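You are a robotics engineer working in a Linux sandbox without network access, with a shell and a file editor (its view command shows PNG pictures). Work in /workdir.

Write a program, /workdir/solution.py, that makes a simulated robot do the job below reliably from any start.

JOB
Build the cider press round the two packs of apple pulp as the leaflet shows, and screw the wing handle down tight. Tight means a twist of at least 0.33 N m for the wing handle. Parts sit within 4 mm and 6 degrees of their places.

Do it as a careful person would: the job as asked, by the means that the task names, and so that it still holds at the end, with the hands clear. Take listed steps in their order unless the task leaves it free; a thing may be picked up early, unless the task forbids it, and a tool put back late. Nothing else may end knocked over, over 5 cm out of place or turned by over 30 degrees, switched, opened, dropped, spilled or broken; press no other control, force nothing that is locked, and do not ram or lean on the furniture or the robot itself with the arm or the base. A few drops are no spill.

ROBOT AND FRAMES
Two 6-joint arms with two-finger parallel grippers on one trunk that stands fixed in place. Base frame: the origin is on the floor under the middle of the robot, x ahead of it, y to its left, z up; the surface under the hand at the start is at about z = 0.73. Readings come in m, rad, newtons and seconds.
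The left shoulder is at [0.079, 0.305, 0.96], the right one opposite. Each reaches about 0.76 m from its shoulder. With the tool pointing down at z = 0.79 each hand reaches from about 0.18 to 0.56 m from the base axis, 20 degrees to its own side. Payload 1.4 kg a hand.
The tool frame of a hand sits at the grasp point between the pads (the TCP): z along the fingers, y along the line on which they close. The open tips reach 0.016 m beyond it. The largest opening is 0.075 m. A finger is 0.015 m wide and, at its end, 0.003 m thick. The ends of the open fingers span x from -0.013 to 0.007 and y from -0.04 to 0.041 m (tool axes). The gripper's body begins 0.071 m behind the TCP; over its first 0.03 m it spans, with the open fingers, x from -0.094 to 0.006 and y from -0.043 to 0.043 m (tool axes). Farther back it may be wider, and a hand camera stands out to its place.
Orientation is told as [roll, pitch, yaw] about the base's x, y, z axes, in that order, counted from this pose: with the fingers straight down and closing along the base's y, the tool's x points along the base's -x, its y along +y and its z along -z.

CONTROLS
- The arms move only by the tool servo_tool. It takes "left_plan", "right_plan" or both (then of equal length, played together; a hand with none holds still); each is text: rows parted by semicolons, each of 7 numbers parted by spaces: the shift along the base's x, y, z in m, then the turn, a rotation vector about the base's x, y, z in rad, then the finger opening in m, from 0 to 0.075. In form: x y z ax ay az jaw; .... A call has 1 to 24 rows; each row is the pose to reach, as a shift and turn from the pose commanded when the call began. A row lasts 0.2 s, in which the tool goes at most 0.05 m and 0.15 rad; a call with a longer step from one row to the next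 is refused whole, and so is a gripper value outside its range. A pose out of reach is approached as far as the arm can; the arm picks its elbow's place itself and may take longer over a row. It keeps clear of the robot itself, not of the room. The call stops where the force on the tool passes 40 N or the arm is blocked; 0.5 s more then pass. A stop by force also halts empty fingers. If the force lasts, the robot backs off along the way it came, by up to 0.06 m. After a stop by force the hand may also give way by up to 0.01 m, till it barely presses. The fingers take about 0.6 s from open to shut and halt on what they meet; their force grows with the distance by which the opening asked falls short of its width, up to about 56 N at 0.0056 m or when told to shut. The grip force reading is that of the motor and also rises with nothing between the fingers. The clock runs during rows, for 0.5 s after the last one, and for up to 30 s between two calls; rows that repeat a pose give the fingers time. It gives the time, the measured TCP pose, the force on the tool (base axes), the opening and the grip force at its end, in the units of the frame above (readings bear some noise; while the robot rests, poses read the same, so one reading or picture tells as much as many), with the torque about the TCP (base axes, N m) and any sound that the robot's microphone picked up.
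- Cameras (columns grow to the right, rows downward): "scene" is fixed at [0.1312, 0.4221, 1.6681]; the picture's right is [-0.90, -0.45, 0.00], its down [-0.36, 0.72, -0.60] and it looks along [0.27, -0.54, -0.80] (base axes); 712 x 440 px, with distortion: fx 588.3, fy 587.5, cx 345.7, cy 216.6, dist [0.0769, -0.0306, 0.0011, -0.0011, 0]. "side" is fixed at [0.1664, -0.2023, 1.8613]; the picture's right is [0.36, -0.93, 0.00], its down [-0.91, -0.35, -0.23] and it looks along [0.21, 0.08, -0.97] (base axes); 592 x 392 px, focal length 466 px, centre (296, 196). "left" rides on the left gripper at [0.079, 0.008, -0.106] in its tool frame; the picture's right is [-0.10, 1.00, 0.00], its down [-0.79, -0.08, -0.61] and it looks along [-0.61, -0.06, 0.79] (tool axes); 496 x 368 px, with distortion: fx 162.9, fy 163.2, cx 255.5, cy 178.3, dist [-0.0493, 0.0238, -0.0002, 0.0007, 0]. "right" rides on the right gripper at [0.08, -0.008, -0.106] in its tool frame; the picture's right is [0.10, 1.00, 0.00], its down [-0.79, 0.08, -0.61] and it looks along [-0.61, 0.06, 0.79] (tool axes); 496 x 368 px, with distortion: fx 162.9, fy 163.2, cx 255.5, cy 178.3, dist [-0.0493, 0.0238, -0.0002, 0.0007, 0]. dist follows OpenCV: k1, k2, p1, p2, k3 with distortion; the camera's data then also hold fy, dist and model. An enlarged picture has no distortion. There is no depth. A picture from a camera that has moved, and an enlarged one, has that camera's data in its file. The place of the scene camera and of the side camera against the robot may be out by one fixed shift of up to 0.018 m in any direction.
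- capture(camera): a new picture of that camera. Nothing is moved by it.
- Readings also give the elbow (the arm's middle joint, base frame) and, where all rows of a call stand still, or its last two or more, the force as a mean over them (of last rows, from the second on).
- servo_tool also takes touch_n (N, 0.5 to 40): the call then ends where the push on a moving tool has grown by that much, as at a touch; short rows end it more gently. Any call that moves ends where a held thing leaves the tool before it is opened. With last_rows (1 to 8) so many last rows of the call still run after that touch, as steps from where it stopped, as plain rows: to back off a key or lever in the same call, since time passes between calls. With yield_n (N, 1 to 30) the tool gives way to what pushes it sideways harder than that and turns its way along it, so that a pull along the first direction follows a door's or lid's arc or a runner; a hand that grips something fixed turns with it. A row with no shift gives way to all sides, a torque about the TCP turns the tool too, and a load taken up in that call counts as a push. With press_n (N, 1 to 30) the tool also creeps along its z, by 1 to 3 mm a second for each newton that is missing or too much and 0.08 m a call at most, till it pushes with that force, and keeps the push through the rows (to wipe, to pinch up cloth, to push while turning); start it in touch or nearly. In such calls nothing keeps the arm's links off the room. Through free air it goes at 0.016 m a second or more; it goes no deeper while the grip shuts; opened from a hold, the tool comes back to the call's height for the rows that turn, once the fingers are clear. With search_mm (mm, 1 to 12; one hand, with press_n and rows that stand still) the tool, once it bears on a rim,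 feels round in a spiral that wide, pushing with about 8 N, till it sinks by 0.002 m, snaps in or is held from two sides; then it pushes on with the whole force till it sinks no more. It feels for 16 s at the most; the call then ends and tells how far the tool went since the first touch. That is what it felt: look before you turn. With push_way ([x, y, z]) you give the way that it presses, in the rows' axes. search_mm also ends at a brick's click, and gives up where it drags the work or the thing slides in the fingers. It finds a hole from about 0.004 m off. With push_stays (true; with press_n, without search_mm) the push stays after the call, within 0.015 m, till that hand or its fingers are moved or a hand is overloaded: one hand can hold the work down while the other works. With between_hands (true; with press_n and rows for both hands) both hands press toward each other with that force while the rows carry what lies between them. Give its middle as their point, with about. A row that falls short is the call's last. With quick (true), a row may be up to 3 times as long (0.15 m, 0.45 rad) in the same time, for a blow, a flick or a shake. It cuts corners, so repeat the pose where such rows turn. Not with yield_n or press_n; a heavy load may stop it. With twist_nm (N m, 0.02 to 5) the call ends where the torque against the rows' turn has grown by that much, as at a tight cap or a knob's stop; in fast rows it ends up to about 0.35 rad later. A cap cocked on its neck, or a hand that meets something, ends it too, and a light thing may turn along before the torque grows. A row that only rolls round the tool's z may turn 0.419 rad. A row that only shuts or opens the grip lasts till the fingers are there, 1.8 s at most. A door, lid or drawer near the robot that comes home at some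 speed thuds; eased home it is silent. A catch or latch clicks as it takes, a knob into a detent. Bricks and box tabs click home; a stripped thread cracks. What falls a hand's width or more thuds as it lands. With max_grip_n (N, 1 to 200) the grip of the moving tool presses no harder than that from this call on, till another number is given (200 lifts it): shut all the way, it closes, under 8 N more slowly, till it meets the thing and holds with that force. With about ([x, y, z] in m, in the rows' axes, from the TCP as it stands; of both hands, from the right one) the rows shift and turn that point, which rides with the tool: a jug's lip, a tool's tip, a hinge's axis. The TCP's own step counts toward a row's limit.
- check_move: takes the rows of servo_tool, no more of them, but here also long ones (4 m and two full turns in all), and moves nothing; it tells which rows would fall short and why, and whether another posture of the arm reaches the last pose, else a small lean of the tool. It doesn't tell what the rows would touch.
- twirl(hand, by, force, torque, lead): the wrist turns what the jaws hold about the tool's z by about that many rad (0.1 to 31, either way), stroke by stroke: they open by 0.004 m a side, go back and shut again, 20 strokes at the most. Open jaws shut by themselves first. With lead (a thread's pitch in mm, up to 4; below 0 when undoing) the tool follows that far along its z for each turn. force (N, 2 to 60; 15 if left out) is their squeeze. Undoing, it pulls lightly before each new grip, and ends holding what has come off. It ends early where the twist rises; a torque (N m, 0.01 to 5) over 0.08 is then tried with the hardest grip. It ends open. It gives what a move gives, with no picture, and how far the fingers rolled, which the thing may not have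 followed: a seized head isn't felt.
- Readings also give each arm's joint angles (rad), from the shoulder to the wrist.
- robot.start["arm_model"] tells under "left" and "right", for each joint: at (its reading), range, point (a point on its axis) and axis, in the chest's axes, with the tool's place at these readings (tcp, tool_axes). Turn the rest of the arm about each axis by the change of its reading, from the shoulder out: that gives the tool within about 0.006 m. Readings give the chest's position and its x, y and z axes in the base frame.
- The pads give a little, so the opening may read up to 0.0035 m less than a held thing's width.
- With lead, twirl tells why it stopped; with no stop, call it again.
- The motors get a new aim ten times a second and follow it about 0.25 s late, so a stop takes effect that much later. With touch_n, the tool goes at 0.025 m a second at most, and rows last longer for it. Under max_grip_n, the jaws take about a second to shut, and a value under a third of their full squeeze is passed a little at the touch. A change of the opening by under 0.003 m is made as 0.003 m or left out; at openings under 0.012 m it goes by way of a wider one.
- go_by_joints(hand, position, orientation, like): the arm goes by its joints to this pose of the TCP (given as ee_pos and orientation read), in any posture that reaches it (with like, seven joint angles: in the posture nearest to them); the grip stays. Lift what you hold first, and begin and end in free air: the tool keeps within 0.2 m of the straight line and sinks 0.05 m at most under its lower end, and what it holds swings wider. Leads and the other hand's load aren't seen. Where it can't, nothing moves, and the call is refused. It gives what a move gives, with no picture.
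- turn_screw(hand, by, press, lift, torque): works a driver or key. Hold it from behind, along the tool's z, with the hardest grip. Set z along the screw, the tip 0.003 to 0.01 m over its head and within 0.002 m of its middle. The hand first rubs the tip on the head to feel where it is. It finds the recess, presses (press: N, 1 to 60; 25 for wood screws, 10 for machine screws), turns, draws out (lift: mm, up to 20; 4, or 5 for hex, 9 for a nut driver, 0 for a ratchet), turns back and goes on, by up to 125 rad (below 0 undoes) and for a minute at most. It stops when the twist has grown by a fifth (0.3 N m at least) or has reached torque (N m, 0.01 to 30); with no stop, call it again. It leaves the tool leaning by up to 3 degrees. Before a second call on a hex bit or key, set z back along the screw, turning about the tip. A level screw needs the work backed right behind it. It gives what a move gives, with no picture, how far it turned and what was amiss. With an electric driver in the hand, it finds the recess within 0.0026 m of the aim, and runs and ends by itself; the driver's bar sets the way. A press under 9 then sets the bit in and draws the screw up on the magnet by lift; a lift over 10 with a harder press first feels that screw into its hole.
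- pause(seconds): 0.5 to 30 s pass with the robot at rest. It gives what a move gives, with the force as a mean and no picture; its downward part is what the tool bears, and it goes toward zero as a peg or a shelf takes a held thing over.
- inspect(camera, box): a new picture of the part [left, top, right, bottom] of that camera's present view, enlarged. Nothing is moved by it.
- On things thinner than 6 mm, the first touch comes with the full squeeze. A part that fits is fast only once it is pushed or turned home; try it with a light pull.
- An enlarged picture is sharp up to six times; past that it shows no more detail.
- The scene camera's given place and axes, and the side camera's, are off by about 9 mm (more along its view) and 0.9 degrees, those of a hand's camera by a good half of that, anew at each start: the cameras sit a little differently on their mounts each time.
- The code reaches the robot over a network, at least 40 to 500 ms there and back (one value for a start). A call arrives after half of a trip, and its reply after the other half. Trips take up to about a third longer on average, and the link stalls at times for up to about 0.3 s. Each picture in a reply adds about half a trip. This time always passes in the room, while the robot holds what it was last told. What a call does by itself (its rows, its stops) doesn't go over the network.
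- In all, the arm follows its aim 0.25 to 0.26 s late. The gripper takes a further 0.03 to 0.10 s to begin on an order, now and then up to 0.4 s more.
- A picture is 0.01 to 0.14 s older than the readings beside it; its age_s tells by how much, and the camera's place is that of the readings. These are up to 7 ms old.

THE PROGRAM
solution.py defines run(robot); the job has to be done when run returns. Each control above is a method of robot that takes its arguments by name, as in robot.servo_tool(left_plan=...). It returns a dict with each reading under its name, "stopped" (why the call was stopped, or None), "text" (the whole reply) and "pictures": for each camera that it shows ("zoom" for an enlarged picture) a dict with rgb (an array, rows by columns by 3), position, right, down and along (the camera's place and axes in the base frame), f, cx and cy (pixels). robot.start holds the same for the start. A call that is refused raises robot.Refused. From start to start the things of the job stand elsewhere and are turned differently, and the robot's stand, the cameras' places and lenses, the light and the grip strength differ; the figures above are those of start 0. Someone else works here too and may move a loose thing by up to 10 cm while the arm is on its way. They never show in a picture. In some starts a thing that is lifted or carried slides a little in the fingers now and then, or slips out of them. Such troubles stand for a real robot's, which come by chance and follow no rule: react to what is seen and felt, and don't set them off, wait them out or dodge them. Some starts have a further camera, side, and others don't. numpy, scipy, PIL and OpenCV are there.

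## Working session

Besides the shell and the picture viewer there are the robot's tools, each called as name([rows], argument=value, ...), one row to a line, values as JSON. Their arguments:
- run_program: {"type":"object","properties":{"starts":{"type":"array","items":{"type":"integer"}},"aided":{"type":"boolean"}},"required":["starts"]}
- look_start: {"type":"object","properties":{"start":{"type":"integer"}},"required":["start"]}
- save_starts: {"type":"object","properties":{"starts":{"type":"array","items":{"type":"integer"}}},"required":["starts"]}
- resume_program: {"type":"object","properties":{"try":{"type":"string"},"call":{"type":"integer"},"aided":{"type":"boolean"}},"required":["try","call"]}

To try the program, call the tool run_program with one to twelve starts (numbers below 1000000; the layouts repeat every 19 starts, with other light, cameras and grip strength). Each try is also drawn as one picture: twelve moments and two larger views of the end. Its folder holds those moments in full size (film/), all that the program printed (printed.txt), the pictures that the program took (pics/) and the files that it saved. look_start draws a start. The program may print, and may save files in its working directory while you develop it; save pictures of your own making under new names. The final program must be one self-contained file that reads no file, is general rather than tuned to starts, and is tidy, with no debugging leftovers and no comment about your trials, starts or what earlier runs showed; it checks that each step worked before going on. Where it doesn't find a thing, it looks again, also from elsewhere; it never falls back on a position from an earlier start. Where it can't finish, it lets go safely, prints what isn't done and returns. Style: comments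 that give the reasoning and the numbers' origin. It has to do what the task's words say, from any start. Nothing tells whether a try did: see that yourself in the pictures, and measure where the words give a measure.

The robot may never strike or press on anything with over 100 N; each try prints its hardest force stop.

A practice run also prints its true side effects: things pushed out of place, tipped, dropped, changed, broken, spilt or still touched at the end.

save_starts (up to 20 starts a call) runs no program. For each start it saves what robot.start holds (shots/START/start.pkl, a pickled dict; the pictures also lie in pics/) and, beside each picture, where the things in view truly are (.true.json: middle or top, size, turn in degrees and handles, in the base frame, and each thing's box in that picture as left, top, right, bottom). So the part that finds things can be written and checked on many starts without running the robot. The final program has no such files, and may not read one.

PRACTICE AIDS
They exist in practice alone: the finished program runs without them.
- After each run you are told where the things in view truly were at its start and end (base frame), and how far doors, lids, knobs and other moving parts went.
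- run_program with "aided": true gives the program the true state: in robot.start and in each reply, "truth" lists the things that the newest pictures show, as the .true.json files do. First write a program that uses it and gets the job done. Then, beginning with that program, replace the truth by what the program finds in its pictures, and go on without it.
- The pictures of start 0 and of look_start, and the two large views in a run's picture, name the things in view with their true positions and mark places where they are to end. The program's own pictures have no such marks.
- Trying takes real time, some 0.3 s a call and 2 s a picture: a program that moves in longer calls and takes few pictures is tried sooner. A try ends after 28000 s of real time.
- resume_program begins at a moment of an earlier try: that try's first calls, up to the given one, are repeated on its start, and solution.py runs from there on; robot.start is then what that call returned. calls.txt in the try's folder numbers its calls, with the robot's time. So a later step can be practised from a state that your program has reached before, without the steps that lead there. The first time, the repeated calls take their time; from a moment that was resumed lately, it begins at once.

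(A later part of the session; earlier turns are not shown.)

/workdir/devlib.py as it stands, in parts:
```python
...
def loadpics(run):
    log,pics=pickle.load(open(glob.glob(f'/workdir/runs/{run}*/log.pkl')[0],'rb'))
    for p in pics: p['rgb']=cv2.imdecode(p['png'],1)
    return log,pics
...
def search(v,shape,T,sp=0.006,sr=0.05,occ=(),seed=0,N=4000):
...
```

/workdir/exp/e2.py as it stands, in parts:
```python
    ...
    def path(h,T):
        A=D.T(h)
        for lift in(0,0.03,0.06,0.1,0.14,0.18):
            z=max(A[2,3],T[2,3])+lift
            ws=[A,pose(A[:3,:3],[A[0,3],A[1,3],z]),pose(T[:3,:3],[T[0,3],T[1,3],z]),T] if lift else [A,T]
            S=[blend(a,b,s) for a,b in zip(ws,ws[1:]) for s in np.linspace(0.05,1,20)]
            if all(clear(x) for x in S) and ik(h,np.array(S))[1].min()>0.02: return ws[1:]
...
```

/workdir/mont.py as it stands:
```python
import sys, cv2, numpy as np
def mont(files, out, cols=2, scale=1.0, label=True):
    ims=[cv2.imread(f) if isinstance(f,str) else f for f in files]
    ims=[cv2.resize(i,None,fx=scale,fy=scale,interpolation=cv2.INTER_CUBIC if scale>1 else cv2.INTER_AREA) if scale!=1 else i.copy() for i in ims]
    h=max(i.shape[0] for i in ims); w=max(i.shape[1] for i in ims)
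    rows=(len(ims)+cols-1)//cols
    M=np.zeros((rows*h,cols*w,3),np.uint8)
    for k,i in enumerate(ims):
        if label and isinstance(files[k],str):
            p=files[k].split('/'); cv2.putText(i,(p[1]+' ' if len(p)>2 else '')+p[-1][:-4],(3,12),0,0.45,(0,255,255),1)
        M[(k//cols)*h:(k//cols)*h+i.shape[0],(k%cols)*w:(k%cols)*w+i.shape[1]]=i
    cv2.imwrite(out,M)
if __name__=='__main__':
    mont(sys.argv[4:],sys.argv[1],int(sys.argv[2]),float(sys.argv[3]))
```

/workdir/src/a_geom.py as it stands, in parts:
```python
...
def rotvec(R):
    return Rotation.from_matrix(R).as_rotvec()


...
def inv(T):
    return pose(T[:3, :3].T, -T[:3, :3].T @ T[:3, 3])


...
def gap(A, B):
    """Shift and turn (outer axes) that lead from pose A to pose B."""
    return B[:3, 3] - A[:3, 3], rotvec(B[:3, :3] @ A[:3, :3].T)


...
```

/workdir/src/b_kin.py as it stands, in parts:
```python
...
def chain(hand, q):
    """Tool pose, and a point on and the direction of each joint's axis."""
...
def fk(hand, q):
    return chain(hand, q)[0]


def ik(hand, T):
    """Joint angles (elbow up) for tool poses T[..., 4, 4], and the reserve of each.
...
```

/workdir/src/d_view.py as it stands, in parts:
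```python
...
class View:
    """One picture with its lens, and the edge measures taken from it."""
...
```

```bash
cd /workdir; python3 - <<'E'
import sys; sys.path.insert(0,'/workdir')
from devlib import *
out=pickle.load(open('runs/007_start2/out.pkl','rb')); h='right'
for tag,aim,T,q,w in out[:68]:
    qa=ik(h,aim)[0]; qq=ik(h,T)[0]; _,P,A=chain(h,qq); tau=np.cross(A,T[:3,3]-P)@w[:3]+A@w[3:]
    if isinstance(tag,str): 
        if tag=='go': q0=qa
        print(tag,np.round((qa-q0)*1000,0),np.round((qq-q0)*1000,1),np.round(tau,2))
    else:
        d,r=gap(T,tag[1]); print(tag[0],np.round(d*1000,1),np.round(r*1000,1),np.round((qa-qq)*1000,1))
E
```

```text
go [0. 0. 0. 0. 0. 0.] [-5.1 -3.4 -0.8  7.8  1.9 -0.3] [-0.16 -0.15  0.35  0.44 -0.08 -0.08]
rest [ 0. -0.  0. -0. -0.  0.] [-5.  -3.8 -0.4  7.7  1.8 -0.4] [-0.03 -0.01  0.18  0.18  0.01 -0.04]
rest [ 0. -0.  0. -0. -0.  0.] [-5.1 -3.4 -0.8  7.8  1.9 -0.3] [-0.39 -0.04  0.43  0.45 -0.16  0.01]
rest [ 0. -0.  0. -0. -0.  0.] [-5.1 -3.4 -0.8  7.8  1.9 -0.3] [-0.03  0.28  0.51  0.34 -0.02  0.01]
stair [2. 2. 2. 2. 2. 2.] [-1.8 -4.6  1.7  0.6  0.3  0.3] [ 0.22 -0.62 -0.81 -0.39  0.04  0.04]
stair [4. 4. 4. 4. 4. 4.] [ 1.6 -1.2  3.6  3.5  4.4  1.9] [ 0.19 -0.55 -0.14  0.16  0.07 -0.02]
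stair [6. 6. 6. 6. 6. 6.] [4.4 0.1 9.  1.1 2.8 5.5] [-0.17 -0.13 -0.28 -0.18 -0.04 -0.02]
stair [8. 8. 8. 8. 8. 8.] [6.9 3.4 8.5 6.3 5.4 6.2] [ 0.05 -0.11  0.29  0.35 -0.01 -0.06]
stair [10. 10. 10. 10. 10. 10.] [ 8.1  7.6  7.5 12.6 11.3  9.9] [ 0.11 -0.95 -1.17 -0.54  0.01  0.04]
stair [12. 12. 12. 12. 12. 12.] [12.6  7.7 15.7  8.5  9.2 12.9] [-0.03  0.27  0.67  0.47  0.03 -0.05]
stair [14. 14. 14. 14. 14. 14.] [15.4 11.1 15.3 15.7 12.  13.6] [-0.16 -0.75 -1.66 -1.13 -0.08  0.13]
stair [16. 16. 16. 16. 16. 16.] [16.6 11.7 19.9 10.8 12.3 12.5] [-0.29 -0.47 -1.51 -1.12 -0.11  0.13]
stair [14. 14. 14. 14. 14. 14.] [15.4 15.  11.6 16.7 11.7 12. ] [-0.32  0.41  1.04  0.74 -0.11 -0.03]
stair [12. 12. 12. 12. 12. 12.] [12.  14.6  6.2 18.8 12.5 10.9] [ 0.25 -0.46 -1.6  -1.22  0.05  0.07]
stair [10. 10. 10. 10. 10. 10.] [12.9 11.8 13.3  8.4  8.2  8.4] [-0.01  0.12  0.15  0.07  0.01 -0.01]
stair [8. 8. 8. 8. 8. 8.] [11.8 11.4  9.  10.5  7.4  9.1] [ 0.04  0.26  0.38  0.2   0.04 -0.03]
stair [6. 6. 6. 6. 6. 6.] [10.5 10.1  6.3  8.5  2.6  5.9] [ 0.16  0.51 -0.09 -0.37  0.05 -0.01]
stair [4. 4. 4. 4. 4. 4.] [ 9.6  6.5  6.4  6.1 -0.4  4.2] [ 0.43  0.17  0.11  0.01  0.15 -0.02]
stair [2. 2. 2. 2. 2. 2.] [ 3.8  7.9 -4.3 10.3  2.6  2.2] [-0.01  0.43  0.33  0.05  0.   -0.05]
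stair [ 0. -0.  0. -0. -0. -0.] [ 3.2  6.8 -2.9  3.9 -1.1  1. ] [ 0.13  0.12 -0.23 -0.26  0.04  0.06]
stair [-2. -2. -2. -2. -2. -2.] [ 2.9  4.3 -4.6  3.6 -6.9 -0.9] [-0.02  0.49  0.47  0.17  0.03 -0.05]
stair [-4. -4. -4. -4. -4. -4.] [ 1.9 -3.   0.9 -8.6 -6.6 -4. ] [ 0.05  0.88  0.29 -0.22  0.06  0.07]
stair [-6. -6. -6. -6. -6. -6.] [-3.2 -2.  -1.9 -5.9 -6.2 -2.9] [ 0.34  0.64  0.56  0.16  0.15 -0.04]
stair [-8. -8. -8. -8. -8. -8.] [ -4.3  -0.9 -11.7  -4.1 -11.5  -7.2] [ 0.07  0.48  0.87  0.56  0.07 -0.05]
stair [-10. -10. -10. -10. -10. -10.] [ -8.3  -5.4  -9.4 -10.8  -9.6  -7.8] [ 0.21 -0.86 -2.79 -2.12  0.11  0.05]
stair [-12. -12. -12. -12. -12. -12.] [ -9.1  -6.9 -10.5 -12.4 -12.2 -11.2] [ 0.15 -0.02 -0.25 -0.18  0.06  0.03]
stair [-10. -10. -10. -10. -10. -10.] [ -8.7  -8.5  -7.9 -13.7 -14.  -12.4] [-0.27 -0.91 -2.31 -1.67 -0.1   0.07]
stair [-8. -8. -8. -8. -8. -8.] [ -6.   -7.6  -0.5 -12.5 -10.1  -7.2] [-0.49  1.04  2.08  1.34 -0.15 -0.  ]
stair [-6. -6. -6. -6. -6. -6.] [ -4.7  -7.   -4.8  -8.7 -11.9 -10. ] [-0.15 -0.11  0.09  0.15 -0.01  0.04]
stair [-4. -4. -4. -4. -4. -4.] [-6.3 -5.7 -8.3  0.5 -1.  -3.7] [-0.07 -0.3  -0.53 -0.36 -0.03  0.01]
stair [-2. -2. -2. -2. -2. -2.] [-2.9 -4.8 -4.5 -0.4 -3.9 -5.9] [ 0.29 -0.34 -0.49 -0.28  0.12 -0.  ]
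stair [ 0. -0.  0. -0. -0. -0.] [-0.5 -5.1 -0.3 -1.5 -2.3 -1.5] [-0.42 -0.39 -0.58 -0.34 -0.16  0.07]
plain [0.3 0.3 0.3] [ 1.  -2.7  4.9] [ 0.3  3.8  1.8 -1.7  4.8  5.9]
plain [ 0.5 -0.6  2. ] [ 2.4 -4.1 -3.1] [-1.5  0.7 -0.3 -1.2  4.5  4.5]
plain [-0.4 -1.2  0.5] [-1.1  0.8 -2.6] [-3.3 -1.4  0.2  1.6  3.6  4.1]
plain [-0.7  0.3  0.9] [ 1.6 -0.7 -1.1] [-2.2 -4.5  1.2  2.4  3.4  1.6]
plain [-0.4  0.1  0.9] [ 2.3 -1.5 -2.1] [-2.  -7.6  2.6  1.8  3.5 -1.3]
plain [ 0.9  1.4 -1.7] [ 1.3 -1.1  1.9] [-0.1 -3.6  4.5 -5.5  4.1 -1.6]
plain [-0.6 -0.4 -2.1] [-4.1  6.2 -0.6] [ 0.2  0.1  5.3 -2.7  2.6 -1.7]
plain [0.4 0.2 0.2] [-0.7 -1.5  1.9] [ 0.6  0.9  3.8 -3.1  2.3  0.2]
plain [0.3 0.1 0.3] [-0.7 -1.5  1.9] [ 0.9  1.2  2.5 -3.2  2.1  2.2]
plain [ 0.7 -1.  -0.1] [ 1.2  0.3 -4.6] [-2.   2.1  1.6 -3.5  2.3  0.2]
plain [0.4 0.4 0.5] [-5.2  1.1  0.4] [ 0.1  7.1 -7.5  3.8 -2.3  0.9]
plain [0.2 0.2 0.1] [-0.5 -4.1  2.4] [ 0.9  4.8 -3.2 -1.7 -3.3  3.4]
plain [-0.7 -0.1  0.7] [1.3 3.  2.8] [-0.   3.8 -5.5  3.6  0.7  5.3]
plain [-0.6 -0.   0.6] [ 1.4  0.4 -4.2] [ 0.5  1.8 -5.1  5.2 -0.5  0.6]
plain [-0.3 -0.3  0.7] [ 2.   1.  -1.7] [-0.7  0.4 -6.   7.6  1.1 -1. ]
plain [ 1.4 -0.3 -2.4] [-1.8  3.8  1.7] [-3.   8.6 -8.8  6.4  3.   2.5]
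plain [-0.4  0.4 -0.7] [-0.4 -1.7  5.2] [-1.9  6.1 -1.9  0.7  4.3  6.5]
plain [-0.1 -1.1  1.1] [ 1.5  0.1 -3.3] [-4.5  3.8 -2.9  3.4  5.2  5.2]
plain [-0.4  0.5  0.7] [ 1.5  0.1 -1.3] [-3.3  2.8 -4.   5.1  5.2  2.3]
plain [-0.1  0.3  0.7] [ 0.9 -0.5 -1.8] [-2.6  2.4 -5.8  6.5  4.4 -0.2]
plain [-0.1  1.5  1.2] [  2.5 -11.6   0. ] [ 2.1 -5.9  4.7 -7.3 -0.1 -2.9]
plain [ 0.2  0.3 -0.2] [-3.6  0.4 -0. ] [ 3.9 -2.8  1.1 -4.9 -3.8 -2.8]
plain [ 0.2 -0.7 -0.2] [1.5 2.4 0. ] [ 1.1 -1.7 -0.1 -3.3 -0.3 -1.7]
plain [ 0.1 -0.8 -0.3] [1.5 2.4 0. ] [-1.8 -1.1 -0.3 -2.2  3.3 -0.4]
plain [ 0.1 -0.8 -0.2] [1.5 2.4 0. ] [-4.8 -0.5 -0.8 -0.7  6.9  0.9]
plain [-0.3  1.9 -2. ] [-9.2  1.7  3.3] [ 2.7  6.2 -3.1  0.2 -1.8  1.3]
plain [-0.2  0.9 -0.5] [-0.1  3.4  0.8] [ 4.4  9.9 -7.1  3.6 -1.1 -0.1]
plain [ 0.1 -0.3 -0.2] [ 2.   1.2 -4.2] [ 3.3 10.5 -7.1  3.5 -0.7 -3.9]
plain [-0.7 -1.3  1. ] [ 0.2 -3.2  1.3] [ 1.4  3.1  0.1  0.6 -0.1 -0.6]
plain [ 0.1 -0.4  2.3] [ 2.3 -8.1  2.4] [ 0.7 -4.7  4.5 -4.5  0.4  2.7]
dither [0.4 0.3 0.8] [ 3.9 -5.  -0.2] [-0.2 -3.7  3.7 -6.1  1.3 -0.8]
dither [ 0.6 -0.2 -0.4] [ 3.  -0.3 -1.9] [-1.9  0.3  1.7 -3.5  2.2 -1.3]
dither [ 0.3 -0.4 -0.5] [ 1.8 -2.9  0.5] [-1.5 -2.9  7.  -7.5  1.5  1.5]
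dither [-0.1 -0.4 -1.5] [2.1 0.4 2.2] [-1.8 -1.7  8.3 -7.1  3.8  2.4]
dither [-0.2  0.8 -1.5] [0.6 1.6 2.9] [ 1.1  1.4  3.5 -3.8  2.   0.8]
dither [ 0.4 -0.7 -1.2] [2.8 1.4 2.3] [-3.8  0.1  4.7 -4.6  5.9  3.6]
```

```bash
cd /workdir; python3 - <<'E'
import sys; sys.path.insert(0,'/workdir')
from devlib import *
out=pickle.load(open('runs/007_start2/out.pkl','rb')); h='right'
E=[]
for i,(tag,aim,T,q,w) in enumerate(out):
    qa=ik(h,aim)[0]; d,r=gap(fk(h,q),T); E.append(np.r_[d,r])
    if isinstance(tag,str): 
        if tag=='go': q0=qa
        if i<33: print(tag,np.round((qa-q0)[0]*1000,0),np.round((q-q0)*1000,1),np.round(d*1000,1),np.round(r*1000,1))
print(np.mean(E,0)*1000,np.std(E,0)*1000)
log,pics=loadpics('005')
for p in [p for p in pics if p['cam']=='right'][:30]:
    M=inv(p['T']['right'])@View(p).given; M2=inv(fk('right',p['q']['right']))@View(p).given
    if not p['box']: print(np.round(M[:3,3]*1000,2),np.round(rotvec(M[:3,:3])*1000,1),np.round(M2[:3,3]*1000,2),np.round(rotvec(M2[:3,:3])*1000,1))
E
```

```text
go 0.0 [-4.3 -4.  -0.6  7.8  3.   0.5] [ 0.3 -0.5 -0.1] [-0.6  0.1 -2.2]
rest 0.0 [-4.3 -4.  -0.6  7.8  1.  -0.5] [ 0.1 -0.2 -0.2] [ 0.5  0.6 -0.3]
rest 0.0 [-4.3 -4.  -0.6  7.8  1.  -0.5] [ 0.2 -0.2 -0.2] [ 0.5  0.6 -0.3]
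rest 0.0 [-4.3 -4.  -0.6  7.8  1.  -0.5] [ 0.2 -0.2 -0.2] [ 0.5  0.6 -0.3]
stair 2.0 [-3.3 -4.   1.4  0.8  1.   0.5] [-0.2  0.5  0.2] [-0.2 -0.7  0.8]
stair 4.0 [2.7 0.  3.4 3.8 4.  2.5] [ 0.1 -0.4  0.4] [ 1.1 -0.9 -1.5]
stair 6.0 [ 3.7  0.  10.4  0.8  3.   5.5] [0.2 0.3 0.4] [ 0.3 -1.1  0.5]
stair 8.0 [5.7 3.  8.4 7.8 6.  7.5] [ 0.1  0.6 -0.1] [ 0.6 -0.9 -0.3]
stair 10.0 [ 9.7  7.   8.4 12.8 10.   7.5] [ 0.5 -0.4  0.1] [ 0.2 -0.5  1. ]
stair 12.0 [12.7  9.  13.4 10.8  8.  11.5] [-0.   0.1 -0. ] [ 0.9 -1.1  1.6]
stair 14.0 [14.7 12.  13.4 15.8 11.  12.5] [-0.5  0.2 -0.2] [-0.   0.9  2.1]
stair 16.0 [16.7 10.  20.4 10.8 11.  11.5] [ 0.1  0.2 -0.5] [0.1 1.3 1.4]
stair 14.0 [14.7 14.  13.4 14.8 13.  11.5] [-0.   0.1  0.1] [-1.7  0.4  0.5]
stair 12.0 [10.7 14.   6.4 19.8 13.  11.5] [ 0.1  0.6 -0.1] [ 0.2 -0.7  0.5]
stair 10.0 [12.7 12.  13.4  8.8  6.   7.5] [-0.   0.4  0.2] [ 1.7 -0.2  2. ]
stair 8.0 [10.7 12.   8.4 10.8  8.   7.5] [-0.2  0.2  0.1] [-1.  -0.8  2.1]
stair 6.0 [10.7 10.   6.4  7.8  3.   5.5] [-0.  -0.2 -0. ] [-0.7  0.3 -0.1]
stair 4.0 [9.7 7.  5.4 7.8 1.  4.5] [ 0.3 -0.2  0.1] [-0.4 -1.6 -1.1]
stair 2.0 [ 3.7  9.  -3.6 10.8  3.   2.5] [0.2 0.1 0.8] [ 0.8 -2.3 -0.5]
stair 0.0 [ 3.7  7.  -1.6  3.8 -3.   0.5] [0.2 0.2 0.5] [ 1.9 -0.8  0.9]
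stair -2.0 [ 2.7  5.  -5.6  3.8 -6.  -0.5] [-0.2 -0.1 -0. ] [-0.5 -0.2 -0.7]
stair -4.0 [ 2.7 -2.  -0.6 -8.2 -6.  -2.5] [-0.1 -0.5 -0. ] [ 0.3  0.1 -2.5]
stair -6.0 [-4.3 -2.  -1.6 -5.2 -4.  -2.5] [0.2 0.2 0.2] [-1.1 -1.7 -0.5]
stair -8.0 [ -4.3  -2.  -12.6  -5.2  -9.   -6.5] [-0.2 -0.6 -0.8] [-2.8  2.  -2. ]
stair -10.0 [ -8.3  -5.  -10.6 -10.2 -11.   -7.5] [-0.2  0.1 -0.2] [1.2 0.7 0.4]
stair -12.0 [ -8.3  -7.  -10.6 -13.2 -13.  -11.5] [-0.1 -0.3 -0.1] [ 0.1  1.  -0.2]
stair -10.0 [-10.3  -7.   -8.6 -12.2 -13.  -11.5] [-0.1  0.6  0.6] [ 0.7 -2.3  0.3]
stair -8.0 [ -4.3  -9.    1.4 -13.2 -11.   -7.5] [ 0.5 -0.5 -0. ] [ 0.5  0.4 -1.1]
stair -6.0 [ -4.3  -7.   -3.6  -8.2 -11.   -9.5] [ 0.5 -0.2  0.5] [ 0.3 -1.8 -1.4]
stair -4.0 [ -6.3  -5.  -10.6   1.8  -3.   -4.5] [-0.3  0.2 -0.4] [1.  0.8 1.7]
stair -2.0 [-3.3 -5.  -3.6 -1.2 -3.  -6.5] [0.  0.  0.2] [-1.  -0.3  0.4]
stair 0.0 [-1.3 -5.  -0.6  0.8 -3.  -0.5] [0.2 0.7 0.1] [ 2.  -1.5  0.3]
[ 0.007   0.0078  0.0068  0.0761 -0.137  -0.0523] [0.2312 0.2741 0.3313 1.0111 1.1139 1.0669]
[  79.44   -8.35 -105.74] [-537.2 -483.3 1414.7] [  79.44   -8.38 -105.76] [-535.1 -484.  1415.3]
[  79.38   -7.92 -105.87] [-533.8 -484.  1414.5] [  79.06   -7.92 -105.89] [-535.  -483.9 1414.8]
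[  79.5    -8.19 -106.25] [-533.7 -484.4 1415.4] [  79.72   -8.32 -105.98] [-533.9 -484.3 1415.8]
[  79.79   -7.96 -105.88] [-534.8 -483.4 1414.5] [  79.94   -7.93 -105.77] [-533.2 -484.8 1414. ]
[  79.24   -7.81 -105.97] [-531.8 -483.5 1414.9] [  79.53   -7.84 -105.87] [-533.1 -483.  1415.8]
[  79.01   -7.84 -106.06] [-533.  -483.3 1416.2] [  79.06   -7.91 -105.86] [-533.8 -485.  1415.5]
[  78.87   -7.81 -106.16] [-533.2 -483.9 1414.7] [  78.91   -7.74 -106.07] [-533.  -484.  1414.3]
[  79.4    -7.86 -105.96] [-533.3 -483.9 1414.8] [  79.59   -8.1  -105.93] [-532.8 -482.9 1414.7]
[  79.31   -8.34 -106.14] [-533.2 -482.6 1415. ] [  79.36   -8.41 -106.1 ] [-532.  -483.8 1414.9]
[  79.36   -8.22 -105.44] [-532.8 -482.4 1415.9] [  79.34   -8.05 -105.3 ] [-530.9 -483.4 1415.9]
[  79.04   -7.8  -105.7 ] [-531.9 -483.6 1414.8] [  79.43   -7.91 -105.73] [-531.7 -484.4 1415.1]
[  79.13   -7.6  -106.01] [-532.7 -483.1 1414.2] [  79.07   -8.08 -105.69] [-533.2 -483.  1413.9]
[  78.76   -7.71 -105.22] [-533.4 -485.4 1415.9] [  78.59   -7.95 -105.38] [-534.9 -484.9 1416.4]
[  79.66   -8.25 -106.48] [-534.1 -482.5 1415.4] [  79.55   -8.04 -106.24] [-534.1 -482.6 1415.2]
[  79.35   -7.68 -105.93] [-534.2 -482.8 1415.1] [  79.08   -8.07 -106.16] [-534.5 -483.8 1414.4]
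```

```bash
cd /workdir
python3 - <<'E'
import sys; sys.path.insert(0,'/workdir')
from devlib import *
log,pics=loadpics('006')
for i,p in enumerate(pics): 
    M=inv(p['T'].get(p['cam'],np.eye(4)))@View(p).given
    print(i,p['cam'],p['tag'],p['box'] and np.round(p['box']),round(p['gap'].get(p['cam'],0),4),round(p['f'],1),round(p['cx'],1),round(p['cy'],1),np.round(rotvec(M[:3,:3]),3))
E
cat /tmp/g1.py | head -40
```

```text
0 left own [130 130 380 315] 0.0749 315.6 249.5 96.6 [-0.497 -0.547  1.601]
1 right own [130 130 380 315] 0.0749 315.6 249.5 96.6 [-0.535 -0.482  1.415]
2 left own [130 130 380 315] 0.0422 315.6 249.5 96.6 [-0.497 -0.548  1.601]
3 right own [130 130 380 315] 0.0422 315.6 249.5 96.6 [-0.534 -0.482  1.416]
4 left own [130 130 380 315] 0.0122 315.6 249.5 96.6 [-0.497 -0.547  1.601]
5 right own [130 130 380 315] 0.0122 315.6 249.5 96.6 [-0.533 -0.482  1.416]
6 left own [130 130 380 315] 0.0 315.6 249.5 96.6 [-0.497 -0.547  1.601]
7 right own [130 130 380 315] 0.0 315.6 249.5 96.6 [-0.533 -0.481  1.416]
8 left grip None 0.0745 162.9 255.5 178.3 [-0.495 -0.547  1.601]
9 left grip [177. 129. 309. 227.] 0.0745 604.4 295.6 185.3 [-0.495 -0.547  1.601]
10 scene grip [  0.   0. 337. 177.] 0 1279.4 730.3 484.2 [-1.689 -1.649  0.814]
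11 side grip [282. 134. 510. 285.] 0 1398.0 36.4 161.0 [-2.414  1.578 -0.236]
12 left grip None 0.0745 162.9 255.5 178.3 [-0.496 -0.546  1.601]
13 left grip [183. 132. 323. 236.] 0.0745 569.5 257.2 164.0 [-0.496 -0.546  1.601]
14 left grip None 0.0745 162.9 255.5 178.3 [-0.496 -0.546  1.601]
15 left grip [180. 130. 312. 228.] 0.0745 604.4 284.3 181.4 [-0.496 -0.546  1.601]
16 left grip None 0.0745 162.9 255.5 178.3 [-0.497 -0.547  1.6  ]
17 left grip [168. 125. 316. 235.] 0.0745 537.8 294.1 178.5 [-0.497 -0.547  1.6  ]
18 left grip None 0.0745 162.9 255.5 178.3 [-0.497 -0.547  1.6  ]
19 left grip [182. 121. 306. 213.] 0.0745 643.4 294.7 229.6 [-0.497 -0.547  1.6  ]
20 left grip None 0.0745 162.9 255.5 178.3 [-0.496 -0.545  1.601]
21 left grip [173. 113. 299. 207.] 0.0745 629.8 325.4 256.5 [-0.496 -0.545  1.601]
22 left grip None 0.0745 162.9 255.5 178.3 [-0.496 -0.546  1.601]
23 left grip [178. 129. 312. 228.] 0.0745 595.5 287.4 183.4 [-0.496 -0.546  1.601]
24 left grip None 0.0745 162.9 255.5 178.3 [-0.496 -0.546  1.601]
25 left grip [165. 118. 321. 234.] 0.0745 509.3 288.5 191.6 [-0.496 -0.546  1.601]
import sys; sys.path.insert(0,'/workdir')
from devlib import *
log,pics=loadpics('006')
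ims=[]
for i,o,a,b,ext in((13,[0,0.03,0],[1,0,0],[0,0,1],(-.12,.1,-.2,.04)),(15,[0.0,0,0],[0,1,0],[0,0,1],(-.11,.11,-.2,.04))):
    p=pics[i];v=View(p);T=inv(v.given)@p['T']['right']; print(inv(T)[:3,3])
    ims.append(rectify(v,T,o,a,b,ext,0.0004))
for i in(0,1):
    p=pics[i];v=View(p);T=inv(v.given)@p['T'][p['cam']]
    ims.append(rectify(v,T,[0.004,0,0],[0,1,0],[0,0,1],(-.08,.08,-.09,.03),0.0003))
p=pics[0];v=View(p);T=inv(v.given)@p['T'][p['cam']]
ims.append(rectify(v,T,[0,-0.0375,0],[1,0,0],[0,0,1],(-.1,.03,-.09,.03),0.0003))
p=pics[1];v=View(p);T=inv(v.given)@p['T'][p['cam']]
ims.append(rectify(v,T,[0,0.0375,0],[1,0,0],[0,0,1],(-.1,.03,-.09,.03),0.0003))
mont(ims,'/tmp/a.png',3)
```

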